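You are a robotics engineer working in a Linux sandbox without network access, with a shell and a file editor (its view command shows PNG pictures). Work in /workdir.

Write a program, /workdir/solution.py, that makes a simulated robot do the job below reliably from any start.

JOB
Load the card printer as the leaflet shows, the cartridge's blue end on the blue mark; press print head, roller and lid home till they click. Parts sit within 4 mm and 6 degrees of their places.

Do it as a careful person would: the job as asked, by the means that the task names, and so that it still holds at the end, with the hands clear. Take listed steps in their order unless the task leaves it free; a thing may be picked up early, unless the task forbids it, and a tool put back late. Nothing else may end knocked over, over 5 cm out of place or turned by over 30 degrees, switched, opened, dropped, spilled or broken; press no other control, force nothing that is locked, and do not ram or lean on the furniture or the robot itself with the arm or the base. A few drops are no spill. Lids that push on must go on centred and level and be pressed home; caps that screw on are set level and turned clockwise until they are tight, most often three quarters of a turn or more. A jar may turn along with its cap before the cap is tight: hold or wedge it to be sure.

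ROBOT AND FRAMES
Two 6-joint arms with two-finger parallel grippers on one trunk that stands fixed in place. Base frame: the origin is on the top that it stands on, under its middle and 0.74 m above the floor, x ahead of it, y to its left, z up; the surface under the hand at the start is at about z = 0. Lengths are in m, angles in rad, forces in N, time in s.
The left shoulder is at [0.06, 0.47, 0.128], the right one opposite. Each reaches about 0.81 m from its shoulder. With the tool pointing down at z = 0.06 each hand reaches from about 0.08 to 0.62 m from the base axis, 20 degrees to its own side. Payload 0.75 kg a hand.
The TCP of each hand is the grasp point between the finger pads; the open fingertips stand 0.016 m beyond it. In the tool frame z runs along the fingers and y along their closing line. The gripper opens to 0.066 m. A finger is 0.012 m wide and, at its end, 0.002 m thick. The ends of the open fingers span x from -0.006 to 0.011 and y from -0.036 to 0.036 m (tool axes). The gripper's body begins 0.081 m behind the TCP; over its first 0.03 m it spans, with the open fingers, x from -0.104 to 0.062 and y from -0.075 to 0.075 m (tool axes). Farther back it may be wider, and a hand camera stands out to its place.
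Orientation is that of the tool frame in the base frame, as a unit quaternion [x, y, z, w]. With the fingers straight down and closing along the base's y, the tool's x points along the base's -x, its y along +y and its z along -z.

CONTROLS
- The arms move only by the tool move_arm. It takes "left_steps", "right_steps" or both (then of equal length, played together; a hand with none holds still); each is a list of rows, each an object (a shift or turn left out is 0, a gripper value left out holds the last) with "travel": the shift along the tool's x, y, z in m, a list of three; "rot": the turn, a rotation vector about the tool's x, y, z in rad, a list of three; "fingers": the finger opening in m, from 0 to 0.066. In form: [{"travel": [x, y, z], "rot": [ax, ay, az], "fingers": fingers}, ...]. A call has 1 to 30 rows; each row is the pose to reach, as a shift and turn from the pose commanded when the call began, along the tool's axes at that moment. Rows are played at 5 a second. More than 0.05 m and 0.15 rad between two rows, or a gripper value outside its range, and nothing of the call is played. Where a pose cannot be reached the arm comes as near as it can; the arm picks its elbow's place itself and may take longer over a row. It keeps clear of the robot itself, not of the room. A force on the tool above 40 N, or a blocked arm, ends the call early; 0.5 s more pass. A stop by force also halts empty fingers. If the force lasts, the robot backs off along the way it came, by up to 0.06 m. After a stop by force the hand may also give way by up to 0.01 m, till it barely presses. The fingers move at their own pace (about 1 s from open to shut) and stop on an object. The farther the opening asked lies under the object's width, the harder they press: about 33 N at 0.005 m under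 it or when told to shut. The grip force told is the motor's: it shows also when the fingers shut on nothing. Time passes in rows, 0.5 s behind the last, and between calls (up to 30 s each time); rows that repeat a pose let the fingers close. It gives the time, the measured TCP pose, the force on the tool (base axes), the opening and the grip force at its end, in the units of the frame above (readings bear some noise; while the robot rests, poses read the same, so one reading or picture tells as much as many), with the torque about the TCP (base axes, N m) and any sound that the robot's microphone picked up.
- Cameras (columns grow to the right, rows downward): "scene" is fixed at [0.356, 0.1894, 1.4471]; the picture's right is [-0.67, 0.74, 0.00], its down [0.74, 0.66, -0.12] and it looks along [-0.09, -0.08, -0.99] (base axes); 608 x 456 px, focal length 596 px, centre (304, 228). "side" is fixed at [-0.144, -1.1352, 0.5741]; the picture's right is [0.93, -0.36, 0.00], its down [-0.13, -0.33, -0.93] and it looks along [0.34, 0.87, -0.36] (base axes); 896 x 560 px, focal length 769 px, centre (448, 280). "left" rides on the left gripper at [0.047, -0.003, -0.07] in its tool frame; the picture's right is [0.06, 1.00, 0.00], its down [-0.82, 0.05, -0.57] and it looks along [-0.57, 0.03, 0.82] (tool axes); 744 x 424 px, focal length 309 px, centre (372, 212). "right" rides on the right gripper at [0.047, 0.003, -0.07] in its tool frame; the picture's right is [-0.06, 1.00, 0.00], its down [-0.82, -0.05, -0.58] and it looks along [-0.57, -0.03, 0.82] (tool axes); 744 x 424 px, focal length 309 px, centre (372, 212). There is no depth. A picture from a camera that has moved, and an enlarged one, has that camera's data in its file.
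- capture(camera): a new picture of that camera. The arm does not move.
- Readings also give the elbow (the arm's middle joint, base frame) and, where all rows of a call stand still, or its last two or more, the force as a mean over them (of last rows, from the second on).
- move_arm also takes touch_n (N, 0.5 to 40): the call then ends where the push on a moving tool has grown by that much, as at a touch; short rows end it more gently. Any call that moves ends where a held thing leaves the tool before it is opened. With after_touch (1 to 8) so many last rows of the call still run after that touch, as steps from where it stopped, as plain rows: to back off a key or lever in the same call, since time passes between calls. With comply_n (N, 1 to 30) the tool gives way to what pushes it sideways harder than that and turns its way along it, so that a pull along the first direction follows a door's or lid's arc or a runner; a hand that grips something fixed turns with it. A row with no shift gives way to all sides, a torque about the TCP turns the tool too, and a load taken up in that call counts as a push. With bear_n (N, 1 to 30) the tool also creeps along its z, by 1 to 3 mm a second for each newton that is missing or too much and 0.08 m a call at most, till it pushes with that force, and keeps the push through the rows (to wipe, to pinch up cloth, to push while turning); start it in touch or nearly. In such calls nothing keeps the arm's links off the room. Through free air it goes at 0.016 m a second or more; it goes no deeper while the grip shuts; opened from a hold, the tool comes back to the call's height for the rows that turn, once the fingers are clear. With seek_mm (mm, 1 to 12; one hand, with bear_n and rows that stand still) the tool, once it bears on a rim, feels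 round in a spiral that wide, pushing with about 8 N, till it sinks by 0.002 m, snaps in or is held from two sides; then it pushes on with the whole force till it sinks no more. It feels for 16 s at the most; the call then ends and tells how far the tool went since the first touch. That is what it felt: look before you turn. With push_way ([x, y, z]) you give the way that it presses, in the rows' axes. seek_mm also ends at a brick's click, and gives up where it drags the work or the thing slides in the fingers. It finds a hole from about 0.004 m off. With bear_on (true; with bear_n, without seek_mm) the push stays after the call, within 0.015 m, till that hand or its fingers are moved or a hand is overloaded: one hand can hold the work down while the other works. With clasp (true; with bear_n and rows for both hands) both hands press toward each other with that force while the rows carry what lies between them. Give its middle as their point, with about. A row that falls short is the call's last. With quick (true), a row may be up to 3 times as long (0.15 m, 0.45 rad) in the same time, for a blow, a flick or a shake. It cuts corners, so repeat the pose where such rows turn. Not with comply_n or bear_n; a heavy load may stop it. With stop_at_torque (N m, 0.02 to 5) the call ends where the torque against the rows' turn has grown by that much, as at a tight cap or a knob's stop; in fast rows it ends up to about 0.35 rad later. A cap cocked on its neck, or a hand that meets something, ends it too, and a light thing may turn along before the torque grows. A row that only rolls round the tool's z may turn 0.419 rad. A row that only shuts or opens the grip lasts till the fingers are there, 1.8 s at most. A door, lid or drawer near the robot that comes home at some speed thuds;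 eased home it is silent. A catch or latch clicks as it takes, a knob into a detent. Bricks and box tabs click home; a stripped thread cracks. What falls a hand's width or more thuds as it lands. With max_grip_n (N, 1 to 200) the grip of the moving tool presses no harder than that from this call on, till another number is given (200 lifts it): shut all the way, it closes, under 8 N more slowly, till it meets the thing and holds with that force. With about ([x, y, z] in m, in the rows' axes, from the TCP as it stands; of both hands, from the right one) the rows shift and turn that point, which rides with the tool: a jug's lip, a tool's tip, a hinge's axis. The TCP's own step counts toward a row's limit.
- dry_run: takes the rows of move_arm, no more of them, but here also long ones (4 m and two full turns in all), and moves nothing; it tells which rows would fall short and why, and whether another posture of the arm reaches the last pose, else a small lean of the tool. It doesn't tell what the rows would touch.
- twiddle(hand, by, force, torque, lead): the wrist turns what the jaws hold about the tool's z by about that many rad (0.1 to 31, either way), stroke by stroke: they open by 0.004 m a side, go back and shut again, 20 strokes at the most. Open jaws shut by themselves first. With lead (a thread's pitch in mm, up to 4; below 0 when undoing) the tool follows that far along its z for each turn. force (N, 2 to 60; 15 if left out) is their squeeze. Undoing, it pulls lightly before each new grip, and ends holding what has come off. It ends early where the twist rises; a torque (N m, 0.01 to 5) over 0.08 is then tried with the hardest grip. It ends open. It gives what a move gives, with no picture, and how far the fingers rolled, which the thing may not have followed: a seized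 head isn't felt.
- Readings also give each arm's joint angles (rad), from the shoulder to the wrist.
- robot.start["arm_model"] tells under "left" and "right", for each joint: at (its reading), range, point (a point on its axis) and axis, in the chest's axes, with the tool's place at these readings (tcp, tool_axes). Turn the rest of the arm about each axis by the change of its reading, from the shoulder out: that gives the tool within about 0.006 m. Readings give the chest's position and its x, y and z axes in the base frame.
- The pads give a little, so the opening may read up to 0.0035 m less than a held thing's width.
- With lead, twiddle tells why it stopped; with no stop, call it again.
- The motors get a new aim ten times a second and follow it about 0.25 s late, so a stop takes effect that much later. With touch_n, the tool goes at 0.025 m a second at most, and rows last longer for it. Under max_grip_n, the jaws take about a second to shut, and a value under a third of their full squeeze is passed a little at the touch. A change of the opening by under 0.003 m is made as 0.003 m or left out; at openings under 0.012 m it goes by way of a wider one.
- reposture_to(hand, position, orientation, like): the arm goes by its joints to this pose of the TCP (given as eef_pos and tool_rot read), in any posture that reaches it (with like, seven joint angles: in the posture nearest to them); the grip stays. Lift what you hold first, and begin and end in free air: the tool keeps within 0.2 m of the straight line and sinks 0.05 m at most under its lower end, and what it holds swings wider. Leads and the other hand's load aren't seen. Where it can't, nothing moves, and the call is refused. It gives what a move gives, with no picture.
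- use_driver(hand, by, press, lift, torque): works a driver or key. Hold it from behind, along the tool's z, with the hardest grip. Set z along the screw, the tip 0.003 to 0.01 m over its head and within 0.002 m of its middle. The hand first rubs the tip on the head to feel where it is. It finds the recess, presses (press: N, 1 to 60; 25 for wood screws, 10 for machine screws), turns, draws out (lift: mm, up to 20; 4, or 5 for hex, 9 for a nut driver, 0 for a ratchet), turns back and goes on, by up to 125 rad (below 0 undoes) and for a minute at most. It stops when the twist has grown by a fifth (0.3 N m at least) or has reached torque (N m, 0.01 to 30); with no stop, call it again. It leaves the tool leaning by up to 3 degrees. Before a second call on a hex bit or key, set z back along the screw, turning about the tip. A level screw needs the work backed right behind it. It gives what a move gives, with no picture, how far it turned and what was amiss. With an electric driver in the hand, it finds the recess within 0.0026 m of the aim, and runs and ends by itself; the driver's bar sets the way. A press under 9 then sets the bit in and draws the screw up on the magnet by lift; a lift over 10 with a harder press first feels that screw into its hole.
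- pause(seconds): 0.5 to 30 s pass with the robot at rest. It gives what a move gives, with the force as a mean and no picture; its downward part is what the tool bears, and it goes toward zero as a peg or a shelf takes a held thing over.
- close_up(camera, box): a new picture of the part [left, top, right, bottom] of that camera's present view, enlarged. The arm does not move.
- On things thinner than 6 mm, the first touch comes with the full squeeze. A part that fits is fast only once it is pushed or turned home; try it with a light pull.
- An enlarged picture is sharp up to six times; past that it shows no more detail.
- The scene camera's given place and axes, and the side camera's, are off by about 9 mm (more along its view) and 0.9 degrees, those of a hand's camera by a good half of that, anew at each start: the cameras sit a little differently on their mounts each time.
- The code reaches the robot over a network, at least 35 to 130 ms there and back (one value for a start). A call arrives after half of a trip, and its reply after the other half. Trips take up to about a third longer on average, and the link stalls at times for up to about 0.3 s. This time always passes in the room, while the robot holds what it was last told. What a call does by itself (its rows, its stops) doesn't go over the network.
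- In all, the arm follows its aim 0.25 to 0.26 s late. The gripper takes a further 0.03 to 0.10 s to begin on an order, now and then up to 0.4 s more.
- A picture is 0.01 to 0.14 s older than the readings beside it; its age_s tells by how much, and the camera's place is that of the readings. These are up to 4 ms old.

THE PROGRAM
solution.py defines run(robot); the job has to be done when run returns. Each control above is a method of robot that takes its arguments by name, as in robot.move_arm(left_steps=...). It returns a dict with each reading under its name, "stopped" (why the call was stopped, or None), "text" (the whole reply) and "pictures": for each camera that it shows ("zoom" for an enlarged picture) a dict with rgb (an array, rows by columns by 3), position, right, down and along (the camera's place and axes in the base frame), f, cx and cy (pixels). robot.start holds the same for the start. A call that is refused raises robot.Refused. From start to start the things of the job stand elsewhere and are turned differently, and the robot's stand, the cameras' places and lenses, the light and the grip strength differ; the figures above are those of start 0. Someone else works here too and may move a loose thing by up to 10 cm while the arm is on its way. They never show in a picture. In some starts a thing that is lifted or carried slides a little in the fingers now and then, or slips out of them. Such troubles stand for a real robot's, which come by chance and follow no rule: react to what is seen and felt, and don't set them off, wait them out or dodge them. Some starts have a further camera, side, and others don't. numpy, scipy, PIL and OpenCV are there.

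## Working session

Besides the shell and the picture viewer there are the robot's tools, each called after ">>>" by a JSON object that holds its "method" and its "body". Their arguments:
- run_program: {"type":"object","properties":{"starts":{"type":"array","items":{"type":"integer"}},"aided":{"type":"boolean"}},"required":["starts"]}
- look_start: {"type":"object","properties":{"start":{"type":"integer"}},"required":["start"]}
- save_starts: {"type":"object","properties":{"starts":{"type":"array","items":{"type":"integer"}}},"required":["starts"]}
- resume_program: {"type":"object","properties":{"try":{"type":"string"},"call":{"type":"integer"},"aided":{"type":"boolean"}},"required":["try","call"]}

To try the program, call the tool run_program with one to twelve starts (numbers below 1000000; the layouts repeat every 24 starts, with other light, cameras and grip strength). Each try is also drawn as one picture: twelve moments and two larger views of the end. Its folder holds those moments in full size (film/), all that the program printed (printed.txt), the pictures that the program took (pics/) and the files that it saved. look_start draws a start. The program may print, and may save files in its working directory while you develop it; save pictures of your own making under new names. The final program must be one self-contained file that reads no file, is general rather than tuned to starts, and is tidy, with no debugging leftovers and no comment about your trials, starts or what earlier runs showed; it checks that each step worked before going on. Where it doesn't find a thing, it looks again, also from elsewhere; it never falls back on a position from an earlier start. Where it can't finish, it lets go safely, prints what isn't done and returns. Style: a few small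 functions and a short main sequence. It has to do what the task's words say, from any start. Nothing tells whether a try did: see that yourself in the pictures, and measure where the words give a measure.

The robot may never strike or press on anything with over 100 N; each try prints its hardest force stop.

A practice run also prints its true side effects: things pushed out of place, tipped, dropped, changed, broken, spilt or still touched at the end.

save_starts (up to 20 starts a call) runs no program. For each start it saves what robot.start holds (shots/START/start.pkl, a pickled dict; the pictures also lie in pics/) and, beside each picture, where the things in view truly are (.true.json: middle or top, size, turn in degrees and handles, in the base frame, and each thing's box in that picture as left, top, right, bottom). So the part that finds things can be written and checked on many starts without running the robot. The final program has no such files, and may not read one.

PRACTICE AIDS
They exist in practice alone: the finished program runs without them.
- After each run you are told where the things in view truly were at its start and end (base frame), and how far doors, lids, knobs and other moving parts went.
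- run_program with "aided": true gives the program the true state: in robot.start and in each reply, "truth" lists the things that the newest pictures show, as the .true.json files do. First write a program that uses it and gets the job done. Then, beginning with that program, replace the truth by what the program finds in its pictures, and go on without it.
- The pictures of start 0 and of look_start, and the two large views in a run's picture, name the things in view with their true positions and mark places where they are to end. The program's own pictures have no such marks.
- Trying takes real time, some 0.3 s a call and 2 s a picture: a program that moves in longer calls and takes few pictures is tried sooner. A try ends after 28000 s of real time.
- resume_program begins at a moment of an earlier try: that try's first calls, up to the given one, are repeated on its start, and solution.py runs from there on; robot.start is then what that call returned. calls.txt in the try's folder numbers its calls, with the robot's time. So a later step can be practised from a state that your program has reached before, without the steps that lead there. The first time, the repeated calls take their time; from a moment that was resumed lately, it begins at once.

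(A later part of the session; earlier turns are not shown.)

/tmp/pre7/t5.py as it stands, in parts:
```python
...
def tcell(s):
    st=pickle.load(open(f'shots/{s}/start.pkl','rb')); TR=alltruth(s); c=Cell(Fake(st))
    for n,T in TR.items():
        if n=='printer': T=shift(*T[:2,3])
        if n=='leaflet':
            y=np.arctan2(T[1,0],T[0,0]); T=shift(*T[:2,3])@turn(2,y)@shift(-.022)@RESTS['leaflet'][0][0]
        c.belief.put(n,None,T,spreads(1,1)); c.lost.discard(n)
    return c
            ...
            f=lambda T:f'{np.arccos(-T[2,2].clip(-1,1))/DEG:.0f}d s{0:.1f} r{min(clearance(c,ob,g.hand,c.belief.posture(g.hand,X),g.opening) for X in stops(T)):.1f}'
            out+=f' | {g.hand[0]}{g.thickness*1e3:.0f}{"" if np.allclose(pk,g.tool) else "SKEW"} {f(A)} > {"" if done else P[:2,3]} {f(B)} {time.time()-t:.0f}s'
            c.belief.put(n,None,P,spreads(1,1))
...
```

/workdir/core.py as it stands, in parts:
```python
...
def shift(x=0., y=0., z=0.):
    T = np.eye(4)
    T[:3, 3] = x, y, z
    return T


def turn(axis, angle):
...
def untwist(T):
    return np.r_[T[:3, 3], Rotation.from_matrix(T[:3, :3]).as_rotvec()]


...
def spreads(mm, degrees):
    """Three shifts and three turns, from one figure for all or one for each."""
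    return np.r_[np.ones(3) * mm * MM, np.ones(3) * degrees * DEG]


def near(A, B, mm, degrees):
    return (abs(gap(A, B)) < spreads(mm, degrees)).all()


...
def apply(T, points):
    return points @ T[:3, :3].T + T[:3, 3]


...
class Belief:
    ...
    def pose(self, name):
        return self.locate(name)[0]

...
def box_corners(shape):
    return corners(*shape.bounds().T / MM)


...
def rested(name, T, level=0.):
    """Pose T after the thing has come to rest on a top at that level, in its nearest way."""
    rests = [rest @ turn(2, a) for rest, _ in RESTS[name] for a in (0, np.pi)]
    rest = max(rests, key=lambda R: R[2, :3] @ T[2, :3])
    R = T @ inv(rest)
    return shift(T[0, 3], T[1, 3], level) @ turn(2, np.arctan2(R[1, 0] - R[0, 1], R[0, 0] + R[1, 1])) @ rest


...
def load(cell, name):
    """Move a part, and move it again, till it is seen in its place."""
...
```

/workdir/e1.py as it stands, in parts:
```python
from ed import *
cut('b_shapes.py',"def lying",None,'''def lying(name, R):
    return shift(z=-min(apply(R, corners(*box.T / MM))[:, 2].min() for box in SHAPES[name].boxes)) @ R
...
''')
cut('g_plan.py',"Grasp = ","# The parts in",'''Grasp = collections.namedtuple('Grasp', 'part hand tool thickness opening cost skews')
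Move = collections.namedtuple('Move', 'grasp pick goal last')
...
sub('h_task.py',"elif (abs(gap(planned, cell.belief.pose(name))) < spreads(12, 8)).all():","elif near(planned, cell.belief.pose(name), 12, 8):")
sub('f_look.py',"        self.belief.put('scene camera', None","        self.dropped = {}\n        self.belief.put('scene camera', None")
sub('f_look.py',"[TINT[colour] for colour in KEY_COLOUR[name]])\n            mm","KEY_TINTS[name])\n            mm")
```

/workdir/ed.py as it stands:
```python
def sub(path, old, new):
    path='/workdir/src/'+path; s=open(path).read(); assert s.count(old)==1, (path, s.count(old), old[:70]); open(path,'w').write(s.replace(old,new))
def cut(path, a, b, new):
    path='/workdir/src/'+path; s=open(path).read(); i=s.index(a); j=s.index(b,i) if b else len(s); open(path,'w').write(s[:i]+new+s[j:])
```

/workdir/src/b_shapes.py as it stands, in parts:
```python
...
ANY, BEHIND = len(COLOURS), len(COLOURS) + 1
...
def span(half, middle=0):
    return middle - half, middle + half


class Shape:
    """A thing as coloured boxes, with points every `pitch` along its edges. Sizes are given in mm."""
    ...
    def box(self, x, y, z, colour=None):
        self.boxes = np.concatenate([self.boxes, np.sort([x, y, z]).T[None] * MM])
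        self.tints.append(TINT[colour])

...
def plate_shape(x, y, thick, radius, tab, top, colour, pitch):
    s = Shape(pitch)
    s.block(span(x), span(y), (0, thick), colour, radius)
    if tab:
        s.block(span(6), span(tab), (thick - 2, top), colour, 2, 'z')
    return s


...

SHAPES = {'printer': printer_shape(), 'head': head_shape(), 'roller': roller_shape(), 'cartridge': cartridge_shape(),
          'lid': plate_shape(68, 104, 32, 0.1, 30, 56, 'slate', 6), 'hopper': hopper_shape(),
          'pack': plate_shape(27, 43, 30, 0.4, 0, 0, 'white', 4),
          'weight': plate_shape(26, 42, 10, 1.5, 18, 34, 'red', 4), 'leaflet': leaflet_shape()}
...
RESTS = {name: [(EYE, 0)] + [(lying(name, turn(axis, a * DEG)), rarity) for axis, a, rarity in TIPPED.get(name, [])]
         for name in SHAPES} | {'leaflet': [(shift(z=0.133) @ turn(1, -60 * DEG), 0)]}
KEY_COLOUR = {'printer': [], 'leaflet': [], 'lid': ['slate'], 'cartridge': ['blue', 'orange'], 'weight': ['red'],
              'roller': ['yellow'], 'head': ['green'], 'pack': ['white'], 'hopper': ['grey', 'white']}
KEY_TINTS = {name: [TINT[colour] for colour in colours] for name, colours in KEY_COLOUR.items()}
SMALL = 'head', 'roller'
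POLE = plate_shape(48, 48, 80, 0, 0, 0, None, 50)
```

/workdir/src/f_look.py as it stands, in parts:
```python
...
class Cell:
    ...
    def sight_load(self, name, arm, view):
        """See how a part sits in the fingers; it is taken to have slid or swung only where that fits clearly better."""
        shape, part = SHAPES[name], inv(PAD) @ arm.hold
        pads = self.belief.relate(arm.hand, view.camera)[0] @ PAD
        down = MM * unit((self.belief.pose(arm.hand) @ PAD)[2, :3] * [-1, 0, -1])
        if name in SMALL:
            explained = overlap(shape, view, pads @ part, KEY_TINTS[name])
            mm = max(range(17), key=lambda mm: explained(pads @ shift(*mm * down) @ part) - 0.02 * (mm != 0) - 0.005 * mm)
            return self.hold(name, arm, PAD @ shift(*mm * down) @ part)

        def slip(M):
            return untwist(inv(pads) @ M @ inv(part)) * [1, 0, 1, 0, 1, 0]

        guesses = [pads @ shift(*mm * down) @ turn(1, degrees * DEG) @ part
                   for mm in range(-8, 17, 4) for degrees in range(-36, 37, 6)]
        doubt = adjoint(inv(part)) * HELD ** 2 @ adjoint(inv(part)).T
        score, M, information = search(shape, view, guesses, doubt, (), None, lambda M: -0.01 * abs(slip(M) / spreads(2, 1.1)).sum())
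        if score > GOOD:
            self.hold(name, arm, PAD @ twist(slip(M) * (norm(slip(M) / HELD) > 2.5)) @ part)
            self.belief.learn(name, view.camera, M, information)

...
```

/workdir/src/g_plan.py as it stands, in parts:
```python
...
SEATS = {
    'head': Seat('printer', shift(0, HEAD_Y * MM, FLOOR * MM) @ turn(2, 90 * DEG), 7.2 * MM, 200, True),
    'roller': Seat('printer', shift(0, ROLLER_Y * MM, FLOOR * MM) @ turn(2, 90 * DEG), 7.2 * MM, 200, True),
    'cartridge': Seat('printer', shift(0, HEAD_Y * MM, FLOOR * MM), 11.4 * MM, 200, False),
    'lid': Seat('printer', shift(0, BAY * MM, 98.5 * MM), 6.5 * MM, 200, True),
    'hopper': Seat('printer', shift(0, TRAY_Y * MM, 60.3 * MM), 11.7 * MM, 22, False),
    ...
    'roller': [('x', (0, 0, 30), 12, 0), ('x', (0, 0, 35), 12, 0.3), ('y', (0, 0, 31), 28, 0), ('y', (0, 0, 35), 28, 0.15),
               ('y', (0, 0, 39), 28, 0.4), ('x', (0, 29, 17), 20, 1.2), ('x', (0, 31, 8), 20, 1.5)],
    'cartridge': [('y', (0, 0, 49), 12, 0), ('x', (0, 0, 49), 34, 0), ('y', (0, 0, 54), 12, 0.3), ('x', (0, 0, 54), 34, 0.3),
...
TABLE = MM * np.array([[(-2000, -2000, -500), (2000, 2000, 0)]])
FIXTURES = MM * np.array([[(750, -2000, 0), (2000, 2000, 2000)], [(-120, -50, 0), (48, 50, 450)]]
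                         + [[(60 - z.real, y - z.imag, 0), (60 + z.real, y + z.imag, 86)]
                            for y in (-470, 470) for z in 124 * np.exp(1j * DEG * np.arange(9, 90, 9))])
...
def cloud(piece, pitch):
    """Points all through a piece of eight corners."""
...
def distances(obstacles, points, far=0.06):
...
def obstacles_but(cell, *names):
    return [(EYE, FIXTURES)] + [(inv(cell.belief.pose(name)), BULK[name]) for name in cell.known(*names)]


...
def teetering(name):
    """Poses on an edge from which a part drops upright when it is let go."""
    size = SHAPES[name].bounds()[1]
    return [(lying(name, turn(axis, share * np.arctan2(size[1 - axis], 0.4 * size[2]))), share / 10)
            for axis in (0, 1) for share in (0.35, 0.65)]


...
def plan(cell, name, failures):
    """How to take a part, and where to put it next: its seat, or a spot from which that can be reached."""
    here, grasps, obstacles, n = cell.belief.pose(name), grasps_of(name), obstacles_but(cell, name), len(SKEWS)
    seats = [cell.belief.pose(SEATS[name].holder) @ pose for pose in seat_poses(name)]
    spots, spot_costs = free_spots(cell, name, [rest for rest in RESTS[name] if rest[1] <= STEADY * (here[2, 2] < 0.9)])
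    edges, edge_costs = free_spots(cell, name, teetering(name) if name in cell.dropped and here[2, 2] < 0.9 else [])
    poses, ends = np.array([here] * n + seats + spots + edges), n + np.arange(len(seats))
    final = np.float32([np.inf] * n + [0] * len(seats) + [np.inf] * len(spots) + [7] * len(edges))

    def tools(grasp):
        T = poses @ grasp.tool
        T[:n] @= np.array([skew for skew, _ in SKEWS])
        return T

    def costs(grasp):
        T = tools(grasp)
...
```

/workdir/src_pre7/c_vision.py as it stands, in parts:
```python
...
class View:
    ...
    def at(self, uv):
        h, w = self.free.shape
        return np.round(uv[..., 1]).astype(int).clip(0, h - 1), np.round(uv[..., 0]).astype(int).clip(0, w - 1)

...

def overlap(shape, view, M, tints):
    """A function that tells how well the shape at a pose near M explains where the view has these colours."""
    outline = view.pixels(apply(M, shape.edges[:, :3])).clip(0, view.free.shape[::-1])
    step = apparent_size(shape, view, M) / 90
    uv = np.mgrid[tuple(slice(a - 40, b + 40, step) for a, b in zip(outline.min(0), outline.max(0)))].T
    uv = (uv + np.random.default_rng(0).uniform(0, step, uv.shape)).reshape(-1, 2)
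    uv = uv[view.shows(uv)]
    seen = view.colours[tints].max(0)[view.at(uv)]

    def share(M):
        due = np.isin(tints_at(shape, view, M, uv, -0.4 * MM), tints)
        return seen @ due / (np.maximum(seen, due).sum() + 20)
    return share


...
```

```bash
cd /workdir && grep -n -B6 -A8 "body" runs/019_start7/trace.txt | cut -c1-230 | head -60; grep -n "body" runs/019_start10/trace.txt | cut -c1-230; grep -n -B12 "body" runs/019_start10/trace.txt | grep -i "PLAN\|SET_DOWN\|PICK"
```

```text
75-[108] PLAN roller left 28  lean 10>10 (0.18 0.34) > (0.41 0.48) t=184.2
76-[109]   grip 66 -> 66.0 0.0N
77-[111]  look26 left rol77/2 car62/1 
78-[111] PICK_UP
79-[112]   grip 46 -> 45.9 0.1N
80-[114]  look27 left rol69/3 
81:[115]   TEXT  ["left hand out of reach, approached as far as the arm can: row 4 (row 4: the arm would meet the robot's body; short by 0.006 m and 0.017 rad)"]
82-[115]   settle (1.5 0.9 22.7 0.1 -0.2 0.5) 1 calls
83-[115] TROUBLE in pick_up : the fingers do not get round the roller
84-[115] RECOVER
85-[116]   touch push 0.0 lag (0.9 -1.0 12.5 -0.5 -0.4 0.2) F (-1 -0 -4)
86-[116]   grip 46 -> 45.9 0.1N
87-[119]  look28 scene pri57/0 hea68/5 rol62/0 car72/0 lid68/1 hop59/1 pac68/1 wei80/0 lea75/2 
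88-[119] PLAN roller left 28  lean 10>10 (0.18 0.34) > (0.41 0.48) t=202.2
89-[120]   grip 66 -> 66.0 0.0N
90-[123]  look29 left rol71/0 wei67/13 
91-[123] PICK_UP
92-[124]   grip 46 -> 45.9 0.1N
93:[125]   TEXT  ["left hand out of reach, approached as far as the arm can: row 3 (row 3: the arm would meet the robot's body; short by 0.003 m and 0.0 rad)"]
94-[126]  look30 left rol67/0 wei57/8 
95:[127]   TEXT  ["left hand out of reach, approached as far as the arm can: row 4 (row 4: the arm would meet the robot's body; short by 0.008 m and 0.017 rad)"]
96-[127]   settle (1.8 0.3 22.6 -0.1 -0.1 0.7) 1 calls
97-[127] TROUBLE in pick_up : the fingers do not get round the roller
98-[127] RECOVER
99-[128]   touch push 0.0 lag (1.8 0.2 12.4 -0.5 -0.5 0.5) F (-0 0 -4)
100-[128]   grip 46 -> 45.9 0.0N
101-[132]  look31 scene pri58/0 hea70/2 rol62/2 car72/0 lid68/0 hop59/1 pac68/0 wei79/0 lea75/1 
102-[132] PLAN roller left 28 SKEW lean 32>60 (0.18 0.34) > (0.41 0.48) t=234.3
103-[133]   grip 66 -> 66.0 0.0N
104-[136]  look32 left rol77/1 
105-[136] PICK_UP
106-[137]   grip 46 -> 45.9 0.0N
107-[139]  look33 left rol76/2 
108-[140]   MOVED roller 8 mm
109:[140]   TEXT  ["left hand out of reach, approached as far as the arm can: row 6 (row 6: the arm would meet the robot's body; short by 0.008 m and 0.0 rad)"]
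110-[140]   settle (1.7 0.0 12.5 -0.1 -1.0 0.0) 1 calls
111-[140] TROUBLE in pick_up : the fingers do not get round the roller
112-[140] RECOVER
113-[141]   MOVED roller 10 mm
114-[141]   touch push 0.0 lag (-0.5 -1.1 1.9 -0.7 0.5 -0.3) F (-0 -1 -4)
115-[141]   grip 46 -> 45.9 0.0N
116-[145]  look34 scene pri57/0 hea70/1 rol61/1 car72/0 lid68/0 hop58/0 pac67/0 wei80/0 lea75/1 
117-[145] PLAN roller left 28  lean 10>10 (0.18 0.34) > (0.41 0.48) t=266.1
118-[146]   grip 66 -> 66.0 0.1N
119-[148]  look35 left rol78/1 car62/1 
120-[148] PICK_UP
121-[149]   grip 46 -> 45.9 0.1N
122-[151]  look36 left rol68/2 
123:[152]   TEXT  ["left hand out of reach, approached as far as the arm can: row 5 (row 5: the arm would meet the robot's body; short by 0.006 m and 0.0 rad)"]
124-[152]   settle (1.1 -1.8 13.2 -0.2 0.1 -0.5) 1 calls
125-[152] TROUBLE in pick_up : the fingers do not get round the roller
126-[152] RECOVER
127-[153]   touch push 0.0 lag (1.5 -0.2 7.1 -0.3 -0.4 0.1) F (-0 0 -5)
128-[153]   grip 46 -> 45.9 0.1N
129-[156]  look37 scene pri57/0 hea69/1 rol61/0 car72/0 lid68/0 hop58/0 pac68/0 wei80/0 lea75/1 
130-[156] PLAN roller left 28  lean 1>0 (0.18 0.34) > (0.41 0.48) t=284.6
131-[157]   grip 66 -> 66.0 0.0N
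132-[159]  look38 left rol78/1 car68/1 
133-[159] PICK_UP
134-[160]   grip 46 -> 45.9 0.0N
301:[378]   TEXT  ["left hand out of reach, approached as far as the arm can: row 3 (row 3: the arm would meet the robot's body; short by 0.005 m and 0.0 rad)"]
303:[380]   TEXT  ["left hand out of reach, approached as far as the arm can: row 3 (row 3: the arm would meet the robot's body; short by 0.009 m and 0.017 rad)"]
316:[389]   TEXT  ["left hand out of reach, approached as far as the arm can: row 3 (row 3: the arm would meet the robot's body; short by 0.008 m and 0.017 rad)"]
329:[398]   TEXT  ["left hand out of reach, approached as far as the arm can: row 5 (row 5: the arm would meet the robot's body; short by 0.011 m and 0.0 rad)"]
342:[408]   TEXT  ["left hand out of reach, approached as far as the arm can: row 3 (row 3: the arm would meet the robot's body; short by 0.007 m and 0.017 rad)"]
354:[416]   TEXT  ["left hand out of reach, approached as far as the arm can: row 3 (row 3: the arm would meet the robot's body; short by 0.009 m and 0.017 rad)"]
356:[418]   TEXT  ["left hand out of reach, approached as far as the arm can: row 3 (row 3: the arm would meet the robot's body; short by 0.009 m and 0.017 rad)"]
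296-[373] PLAN pack left 54  lean 10>10 (0.23 0.47) > (0.17 -0.00) t=757.1
299-[377] PICK_UP
305-[380] TROUBLE in pick_up : the fingers do not get round the pack
310-[384] PLAN pack left 54  lean 20>20 (0.23 0.47) > (0.17 -0.00) t=781.6
313-[386] PICK_UP
318-[389] TROUBLE in pick_up : the fingers do not get round the pack
323-[393] PLAN pack left 54  lean 30>30 (0.23 0.47) > (0.13 -0.12) t=799.7
326-[395] PICK_UP
331-[398] TROUBLE in pick_up : the fingers do not get round the pack
336-[402] PLAN pack left 54  lean 30>30 (0.23 0.47) > (0.17 -0.08) t=818.4
339-[405] PICK_UP
344-[408] TROUBLE in pick_up : the fingers do not get round the pack
349-[412] PLAN pack left 54  lean 10>10 (0.23 0.47) > (0.17 -0.00) t=840.9
352-[415] PICK_UP
```

```bash
cd /workdir && export OMP_NUM_THREADS=1 && python3 - <<'E'
from ed import *
sub('b_shapes.py','zzzz','') if 0 else None
sub('g_plan.py',"('y', (0, 0, 39), 28, 0.4), ('x', (0, 29, 17), 20, 1.2), ('x', (0, 31, 8), 20, 1.5)],","('y', (0, 0, 39), 28, 0.4), ('z', (0, 29, 10.9), 21.8, 1.2), ('x', (0, 29, 17), 20, 1.2), ('x', (0, 31, 8), 20, 1.5)],")
E
cat > p5.py <<'E'
# random rests at random places: how often is there a plan, how many moves
from t5 import *
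rng=np.random.default_rng(int(sys.argv[1])); N=int(sys.argv[2]); names=sys.argv[3:] or list(SEATS)
for n in names:
  for ri,(rest,rar) in enumerate(RESTS[n]):
    out=[]
    for k in range(N):
        s=int(rng.integers(12)); c=tcell(s)
        for m,seat in SEATS.items():
            if m==n: break
            c.belief.put(m,None,c.belief.pose(seat.holder)@seat.pose,spreads(1,1))
        P=c.belief.pose('printer')[:3,3]
        while 1:
            p=np.r_[rng.uniform(.1,.5),rng.uniform(-.4,.4),0]; T=shift(*p)@turn(2,rng.uniform(0,6.28))@rest
            pts=apply(T,cloud(box_corners(SHAPES[n]),.008))
            if distances(obstacles_but(c,n),pts).min()>.002 and not(p[0]>P[0]+.07 and abs(p[1]-P[1])<.22): break
        c.belief.put(n,None,T,spreads(1,1)); c.dropped[n]=[]; o=''; t=time.time()
        for i in range(6):
            try: g,pk,Q,done=plan(c,n,[])
            except Hopeless: o+=f'FAIL[{s} {p[0]:.2f} {p[1]:.2f} d{distances(obstacles_but(c,n),pts,.2).min()*1e3:.0f}]'; break
            o+=f'{g.hand[0]}{g.thickness*1e3:.0f}'+'S'*(not np.allclose(pk,g.tool))
            R=rested(n,Q) if Q[2,3]<.05 else Q
            if not done and not near(R,Q,1,1): o+='T'; R=shift(*Q[:2,3])@turn(2,np.arctan2(Q[1,0],Q[0,0]))
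            c.belief.put(n,None,R,spreads(1,1))
            if done: break
        out.append(o+f'({time.time()-t:.0f}s)')
    print(n,(untwist(rest)[3:5]/DEG).round().astype(int),' '.join(out),flush=True)
E
python3 t5.py 7 | head -3; (timeout 560 python3 p5.py 1 4 head roller hopper > a.txt 2>&1 &); timeout 540 python3 p5.py 2 4 cartridge pack weight lid > b.txt 2>&1; cat a.txt b.txt
```

```text
START 7
  head      | l29 10d s0.4 r1.0 > [0.41 0.48] 10d s0.0 r2.0 5s | l28 50d s0.8 r2.0 > [0.41 0.48] 40d s0.5 r2.0 2s | l12 0d s0.0 r2.0 >  0d s0.0 r0.9 1s
  roller    | l22 10d s0.3 r1.3 > [0.41 0.48] 10d s0.0 r2.0 5s | l28 50d s0.8 r2.0 > [0.41 0.48] 40d s0.5 r2.0 1s | l28 10d s0.0 r2.0 >  10d s0.1 r2.0 1s
head [0 0] l28(3s) l28(1s) r28(1s) r12(2s)
head [ 0 90] l28Tl12(12s) r29l28l12(23s) l29l28l12(12s) l60l28l28(14s)
head [  0 107] l28l28l12(15s) r28r28l12(21s) r28r28l12(25s) r60r28l12(20s)
head [90  0] l12Sl28(3s) r12l12(12s) l12l12(13s) l12l28(3s)
head [133   0] l14Tl12(13s) r14Tr12l12(11s) l14Tl28(4s) l14l28l12(11s)
head [180   0] FAIL[8 0.15 -0.36 d3](1s) r60Sr28Tr28(7s) l60Sl28l28(4s) r60r28r28(23s)
roller [0 0] r28(4s) r28(1s) l28(1s) l28(1s)
roller [ 0 90] l28l28l28(18s) l28l28r28(26s) l22l28l28(10s) r28r28(15s)
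roller [  0 100] l28l28(5s) r28l28(6s) r22r28r28(9s) r28r28r28(15s)
roller [90  0] l12r28(14s) l22Tl28(29s) l12r28(15s) l22l28r28(36s)
roller [131   0] l20Tr28(13s) r20r12r28(35s) r20Tr28(10s) r20Tr28(14s)
cartridge [0 0] l34(2s) r34l12(1s) r12l12(1s) l34(0s)
cartridge [  0 -90] r12r34(12s) l12l34(1s) r12l34(7s) l12l34(1s)
cartridge [-90   0] r34r34(2s) l41l34l12(12s) l34l34(1s) l34l12(1s)
cartridge [   0 -135] l41Tl12(5s) r41r12r34(2s) l41l12l34(3s) r41l12l34(6s)
cartridge [-158    0] l41l34l12(4s) FAIL[6 0.20 0.08 d13](3s) FAIL[4 0.13 -0.27 d8](0s) l41Sl34l12(5s)
cartridge [ 0 90] l12l34(2s) l12l34(1s) l12(1s) l12Tl12(1s)
cartridge [90  0] l34(1s) r34Tr34(5s) l34l34(2s) r41Tr34(10s)
cartridge [  0 135] r41r12(6s) l41l12(1s) l41l12(1s) l41l12(2s)
cartridge [158   0] r41Tl12(4s) r41STr34(3s) l41Tl12(1s) l41Tl12(2s)
pack [0 0] l54r54(10s) r54(3s) l54r54(8s) r54(5s)
pack [ 0 90] r30Tr54(11s) r30Tr54(15s) r30Tr54(15s) r30Tr54(23s)
pack [90  0] r54r54(16s) l54Tr54(24s) l54r54(19s) r54r54(26s)
weight [0 0] l12r12(3s) l12r12(19s) l12r12(2s) r12(1s)
weight [  0 130] r10Tr12(5s) l10Tr36(10s) l10STr12(12s) l10Tr12(15s)
weight [135   0] l52Tr12(4s) l52Tr12(19s) r10Tr12(10s) r52Tr12(4s)
weight [ 0 90] r36Tr12(12s) r36(3s) r36r12(4s) l36r36(13s)
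weight [90  0] l12r12(14s) r52Tr36(5s) r12Tr12(23s) l52Tr36(25s)Traceback (most recent call last):
  File "/workdir/t5.py", line 25, in <module>
    print(out,flush=True)
    ~~~~~^^^^^^^^^^^^^^^^
BrokenPipeError: [Errno 32] Broken pipe
Exception ignored on flushing sys.stdout:
BrokenPipeError: [Errno 32] Broken pipe
```

```bash
cd /workdir && export OMP_NUM_THREADS=1 && python3 - <<'E'
from ed import *
# shapes
sub('b_shapes.py',"POLE = plate_shape(48, 48, 80, 0, 0, 0, None, 50)\n","ROOM = room_shape()\n")
sub('b_shapes.py',"SHAPES = {'printer'",'''def room_shape():
    """The table's far side, the post between the arms, and the space round their bases that the arms keep out of."""
    s = Shape(1)
    s.box((750, 2000), span(2000), (0, 2000))
    s.box((-120, 48), span(50), (0, 450))
    for y, a in itertools.product((-470, 470), np.arange(9, 90, 9) * DEG):
        s.box(span(124 * np.cos(a), 60), span(124 * np.sin(a), y), (0, 86))
    return s


SHAPES = {'printer\'''')
sub('b_shapes.py',"KEY_COLOUR = {","""LEANINGS = [turn(0, np.arccos(z)) @ turn(2, a) for z in np.cos(np.arange(20, 180, 20) * DEG)
            for a in np.linspace(0, np.pi, round(9 * np.sqrt(1 - z * z)), endpoint=False)]
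KEY_COLOUR = {""")
cut('g_plan.py',"FIXTURES = MM","BULK = ","")
sub('g_plan.py',"[(EYE, FIXTURES)]","[(EYE, ROOM.boxes)]")
sub('g_plan.py',"teetering(name) if name in cell.dropped and here[2, 2] < 0.9 else [])","teetering(name) if here[2, 2] < 0.9 else [])")
sub('g_plan.py',"[7] * len(edges)","[11] * len(edges)")
# vision
sub('c_vision.py','''def overlap(shape, view, M, tints):
    """A function that tells how well the shape at a pose near M explains where the view has these colours."""''','''def overlap(shape, view, M, seen, tints=range(BEHIND)):
    """A function that tells how well the shape's faces of these colours, at a pose near M, cover the map `seen`."""''')
sub('c_vision.py',"    seen = view.colours[tints].max(0)[view.at(uv)]\n","    seen = seen[view.at(uv)]\n")
sub('f_look.py',"explained = overlap(shape, view, pads @ part, KEY_TINTS[name])","explained = overlap(shape, view, pads @ part, view.colours[KEY_TINTS[name]].max(0), KEY_TINTS[name])")
E
grep -n "on_table\|FIXTURES\|POLE\|\.lost" src/*.py | cut -c1-170; python3 - <<'E'
import pickle,glob
for f in sorted(glob.glob('/workdir/runs/022*/seen.pkl')):
    D=pickle.load(open(f,'rb')); print(f[14:25],len(D)); seen=set()
    for d in D:
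        t=d['true']; key=(d['name'],t and tuple(t['centre']))
        if key not in seen:
            seen.add(key); S=[e for e in D if (e['name'],e['true'] and tuple(e['true']['centre']))==key]
            print('   ',d['name'],t and (t['centre'],t['yaw'],t['tilt']),[(e['view']['cam'][0],e['k']) for e in S][:8])
E
```

```text
src/f_look.py:17:def on_table(T):
src/f_look.py:33:        self.robot, self.belief, self.lost, self.unsighted = robot, Belief(), set(SHAPES), set(SIDE)
src/f_look.py:85:        return [(SHAPES[other], self.belief.relate(other, view.camera)[0]) for other in self.known(name, *self.lost)]
src/f_look.py:99:                                       'table' if on_table(self.belief.pose(name)) else None)
src/f_look.py:101:        return score > (SURE[name] if name in self.lost else GOOD) and self.belief.learn(name, view.camera, M, information, blur)
src/f_look.py:139:            clear.blank(apply(M, POLE if shape is None else box_corners(shape)), 1)
src/f_look.py:146:            middle = np.r_[apply(last, SHAPES[name].bounds().mean(0))[:2], 0 if on_table(last) else (FLOOR + 4) * MM]
src/f_look.py:170:                            axis=0) > 0).all() for other in self.known(name, *self.lost))
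src/f_look.py:181:            if score > SURE[name] and name in self.lost and (raised or not self.taken(name, T)):
src/f_look.py:183:                self.lost.discard(name)
src/f_look.py:185:                    self.lost.add(name)
src/f_look.py:191:            self.lost.discard(name)
src/f_look.py:194:            self.lost.add(name)
src/f_look.py:202:        astray = [name for name in self.known() if name in self.lost.intersection(wanted, SEATS) and on_table(self.belief.pose(name))]
src/f_look.py:204:        missing = self.lost.intersection(wanted)
src/f_look.py:207:        return (seen | missing) - self.lost
src/h_task.py:23:    if cell.lost.intersection(wanted):
src/h_task.py:27:        if cell.lost.intersection(wanted):
src/h_task.py:29:    return cell.lost.isdisjoint(wanted)
src/h_task.py:40:    if name in cell.lost or seat.clicks and name not in cell.clicked:
src/h_task.py:55:    cell.belief.put(name, None, *((rested(name, T), RESTING) if on_table(T) else (T, FALLEN)))
src/h_task.py:56:    cell.lost.add(name)
src/h_task.py:63:            raise Hopeless('nowhere to be seen: ' + ', '.join(cell.lost.intersection(['printer', name])))
src/h_task.py:73:            cell.lost.add(name)
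src/h_task.py:146:        self.cell.lost |= {self.name}.intersection(SMALL)
src/h_task.py:221:    cell.lost.add(name)
022_start30 68
    head ([0.486, 0.448, 0.012], 120.0, 90) [('l', 11)]
    head ([0.454, 0.489, 0.015], -99.0, 0) [('s', 15), ('s', 15)]
    roller ([0.128, 0.081, 0.022], 59.0, 0) [('l', 30), ('l', 30)]
    roller ([0.187, -0.051, 0.012], 54.0, 90) [('s', 35), ('s', 35)]
    hopper ([0.14, -0.075, 0.028], -72.0, 0) [('s', 35), ('s', 35), ('s', 35), ('s', 35)]
    roller ([0.168, -0.073, 0.026], 105.0, 33) [('s', 39), ('s', 39), ('l', 40), ('l', 40), ('r', 41), ('r', 41), ('l', 42), ('r', 43)]
    roller ([0.163, -0.1, 0.033], -155.0, 90) [('s', 78), ('s', 78)]
    hopper ([0.172, -0.116, 0.031], 29.0, 90) [('s', 78), ('s', 78), ('s', 78), ('s', 78), ('l', 79), ('l', 79), ('l', 79), ('l', 79)]
022_start31 16
    head ([0.405, 0.486, 0.012], 119.0, 90) [('l', 11)]
    head ([0.41, 0.475, 0.015], 60.0, 0) [('l', 17)]
    roller ([0.155, 0.336, 0.01], -171.0, 90) [('s', 29), ('s', 29)]
    roller ([0.156, 0.337, 0.01], -171.0, 90) [('s', 32)]
    roller ([0.155, 0.338, 0.01], -171.0, 90) [('s', 35), ('s', 38), ('s', 41)]
    roller ([0.156, 0.339, 0.01], -171.0, 90) [('s', 44)]
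    pack ([0.167, -0.054, 0.015], -96.0, 180) [('s', 94), ('s', 94), ('s', 94), ('s', 94)]
    weight ([0.114, 0.172, 0.017], -168.0, 0) [('s', 108)]
    weight ([0.17, 0.084, 0.017], 90.0, 0) [('s', 118), ('s', 118)]
022_start32 139
    head ([0.113, -0.272, 0.012], 150.0, 90) [('r', 11)]
    head ([0.206, -0.278, 0.015], -60.0, 0) [('r', 17), ('r', 17)]
    roller ([0.093, 0.121, 0.01], 16.0, 90) [('s', 29), ('s', 29)]
    roller ([0.124, 0.039, 0.022], 60.0, 0) [('l', 35), ('l', 35)]
    roller ([0.15, 0.019, 0.01], 90.0, 90) [('s', 40), ('s', 40)]
    roller ([0.337, 0.497, 0.01], 59.0, 90) [('l', 46), ('l', 46)]
    roller ([0.125, 0.038, 0.022], 60.0, 0) [('l', 52), ('l', 52)]
    hopper ([0.21, -0.324, 0.031], -163.0, 90) [('r', 88), ('r', 88), ('r', 88), ('r', 88), ('s', 92), ('s', 92), ('s', 92), ('s', 92)]
    hopper ([0.219, -0.328, 0.031], -162.0, 90) [('s', 177), ('s', 177), ('s', 177), ('s', 177), ('s', 180), ('s', 180), ('s', 180), ('s', 180)]
    weight ([0.129, -0.314, 0.025], -21.0, 134) [('s', 177), ('s', 177), ('r', 179), ('s', 180)]
    weight ([0.126, -0.312, 0.025], -21.0, 134) [('s', 184), ('l', 185), ('r', 186), ('l', 187), ('r', 188), ('l', 189), ('r', 190), ('l', 191)]
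022_start33 36
    head ([0.143, 0.049, 0.012], 60.0, 90) [('l', 11)]
    head ([0.136, 0.035, 0.015], 62.0, 0) [('l', 17), ('l', 17)]
    roller ([0.147, 0.319, 0.01], 113.0, 90) [('s', 27)]
    roller ([0.181, 0.316, 0.01], 84.0, 90) [('s', 31), ('s', 31)]
    roller ([0.532, 0.503, 0.01], 90.0, 90) [('l', 37)]
    roller ([0.53, 0.481, 0.022], -120.0, 0) [('l', 43)]
    hopper ([0.22, -0.145, 0.028], -107.0, 0) [('s', 80), ('s', 80), ('s', 80), ('s', 80), ('l', 81), ('l', 81), ('l', 81), ('l', 81)]
    pack ([0.229, -0.021, 0.015], 87.0, 0) [('s', 102), ('s', 102), ('s', 102), ('s', 102)]
    pack ([0.231, -0.02, 0.015], 85.0, 0) [('s', 105), ('s', 105), ('s', 105)]
    pack ([0.237, -0.009, 0.015], 87.0, 0) [('s', 108), ('s', 108), ('s', 108), ('s', 108)]
    pack ([0.24, -0.006, 0.015], 88.0, 0) [('s', 111), ('s', 111), ('s', 111)]
    weight ([0.354, -0.126, 0.081], -90.0, 0) [('s', 174)]
    weight ([0.353, -0.125, 0.081], 90.0, 0) [('s', 192)]
022_start34 72
    head ([0.538, 0.377, 0.012], 120.0, 90) [('s', 9)]
    head ([0.539, 0.359, 0.015], 120.0, 0) [('l', 15)]
    roller ([0.379, 0.479, 0.022], 61.0, 0) [('l', 30)]
    roller ([0.412, 0.357, 0.01], -94.0, 90) [('s', 35), ('s', 35)]
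    roller ([0.421, 0.463, 0.01], 91.0, 90) [('l', 41), ('l', 41)]
    roller ([0.418, 0.438, 0.022], -59.0, 0) [('l', 47)]
    cartridge ([0.112, 0.007, 0.06], -88.0, 90) [('s', 61), ('l', 62), ('l', 62), ('l', 62), ('r', 63), ('r', 63), ('r', 63), ('l', 64)]
    cartridge ([0.122, -0.031, 0.06], -122.0, 90) [('s', 113)]
    weight ([0.177, 0.041, 0.017], -150.0, 0) [('s', 113), ('s', 117)]
    cartridge ([0.121, -0.031, 0.06], -122.0, 90) [('s', 117), ('s', 122), ('s', 128)]
    weight ([0.177, -0.11, 0.015], -147.0, 129) [('s', 122), ('s', 122), ('l', 123), ('l', 123), ('r', 124), ('r', 124)]
    weight ([0.166, -0.084, 0.015], -146.0, 129) [('s', 128), ('s', 128), ('l', 129), ('l', 129), ('r', 130), ('r', 130), ('l', 131), ('l', 131)]
022_start35 12
    head ([0.53, 0.397, 0.015], 120.0, 0) [('l', 11), ('l', 11)]
    roller ([0.153, 0.196, 0.01], 0.0, 90) [('l', 27), ('l', 27)]
    roller ([0.131, -0.166, 0.022], 61.0, 0) [('l', 33), ('l', 33)]
    hopper ([0.246, -0.4, 0.028], -95.0, 0) [('s', 65), ('s', 65), ('s', 65), ('s', 65)]
    weight ([0.197, -0.019, 0.017], -140.0, 0) [('s', 101), ('s', 101)]
```

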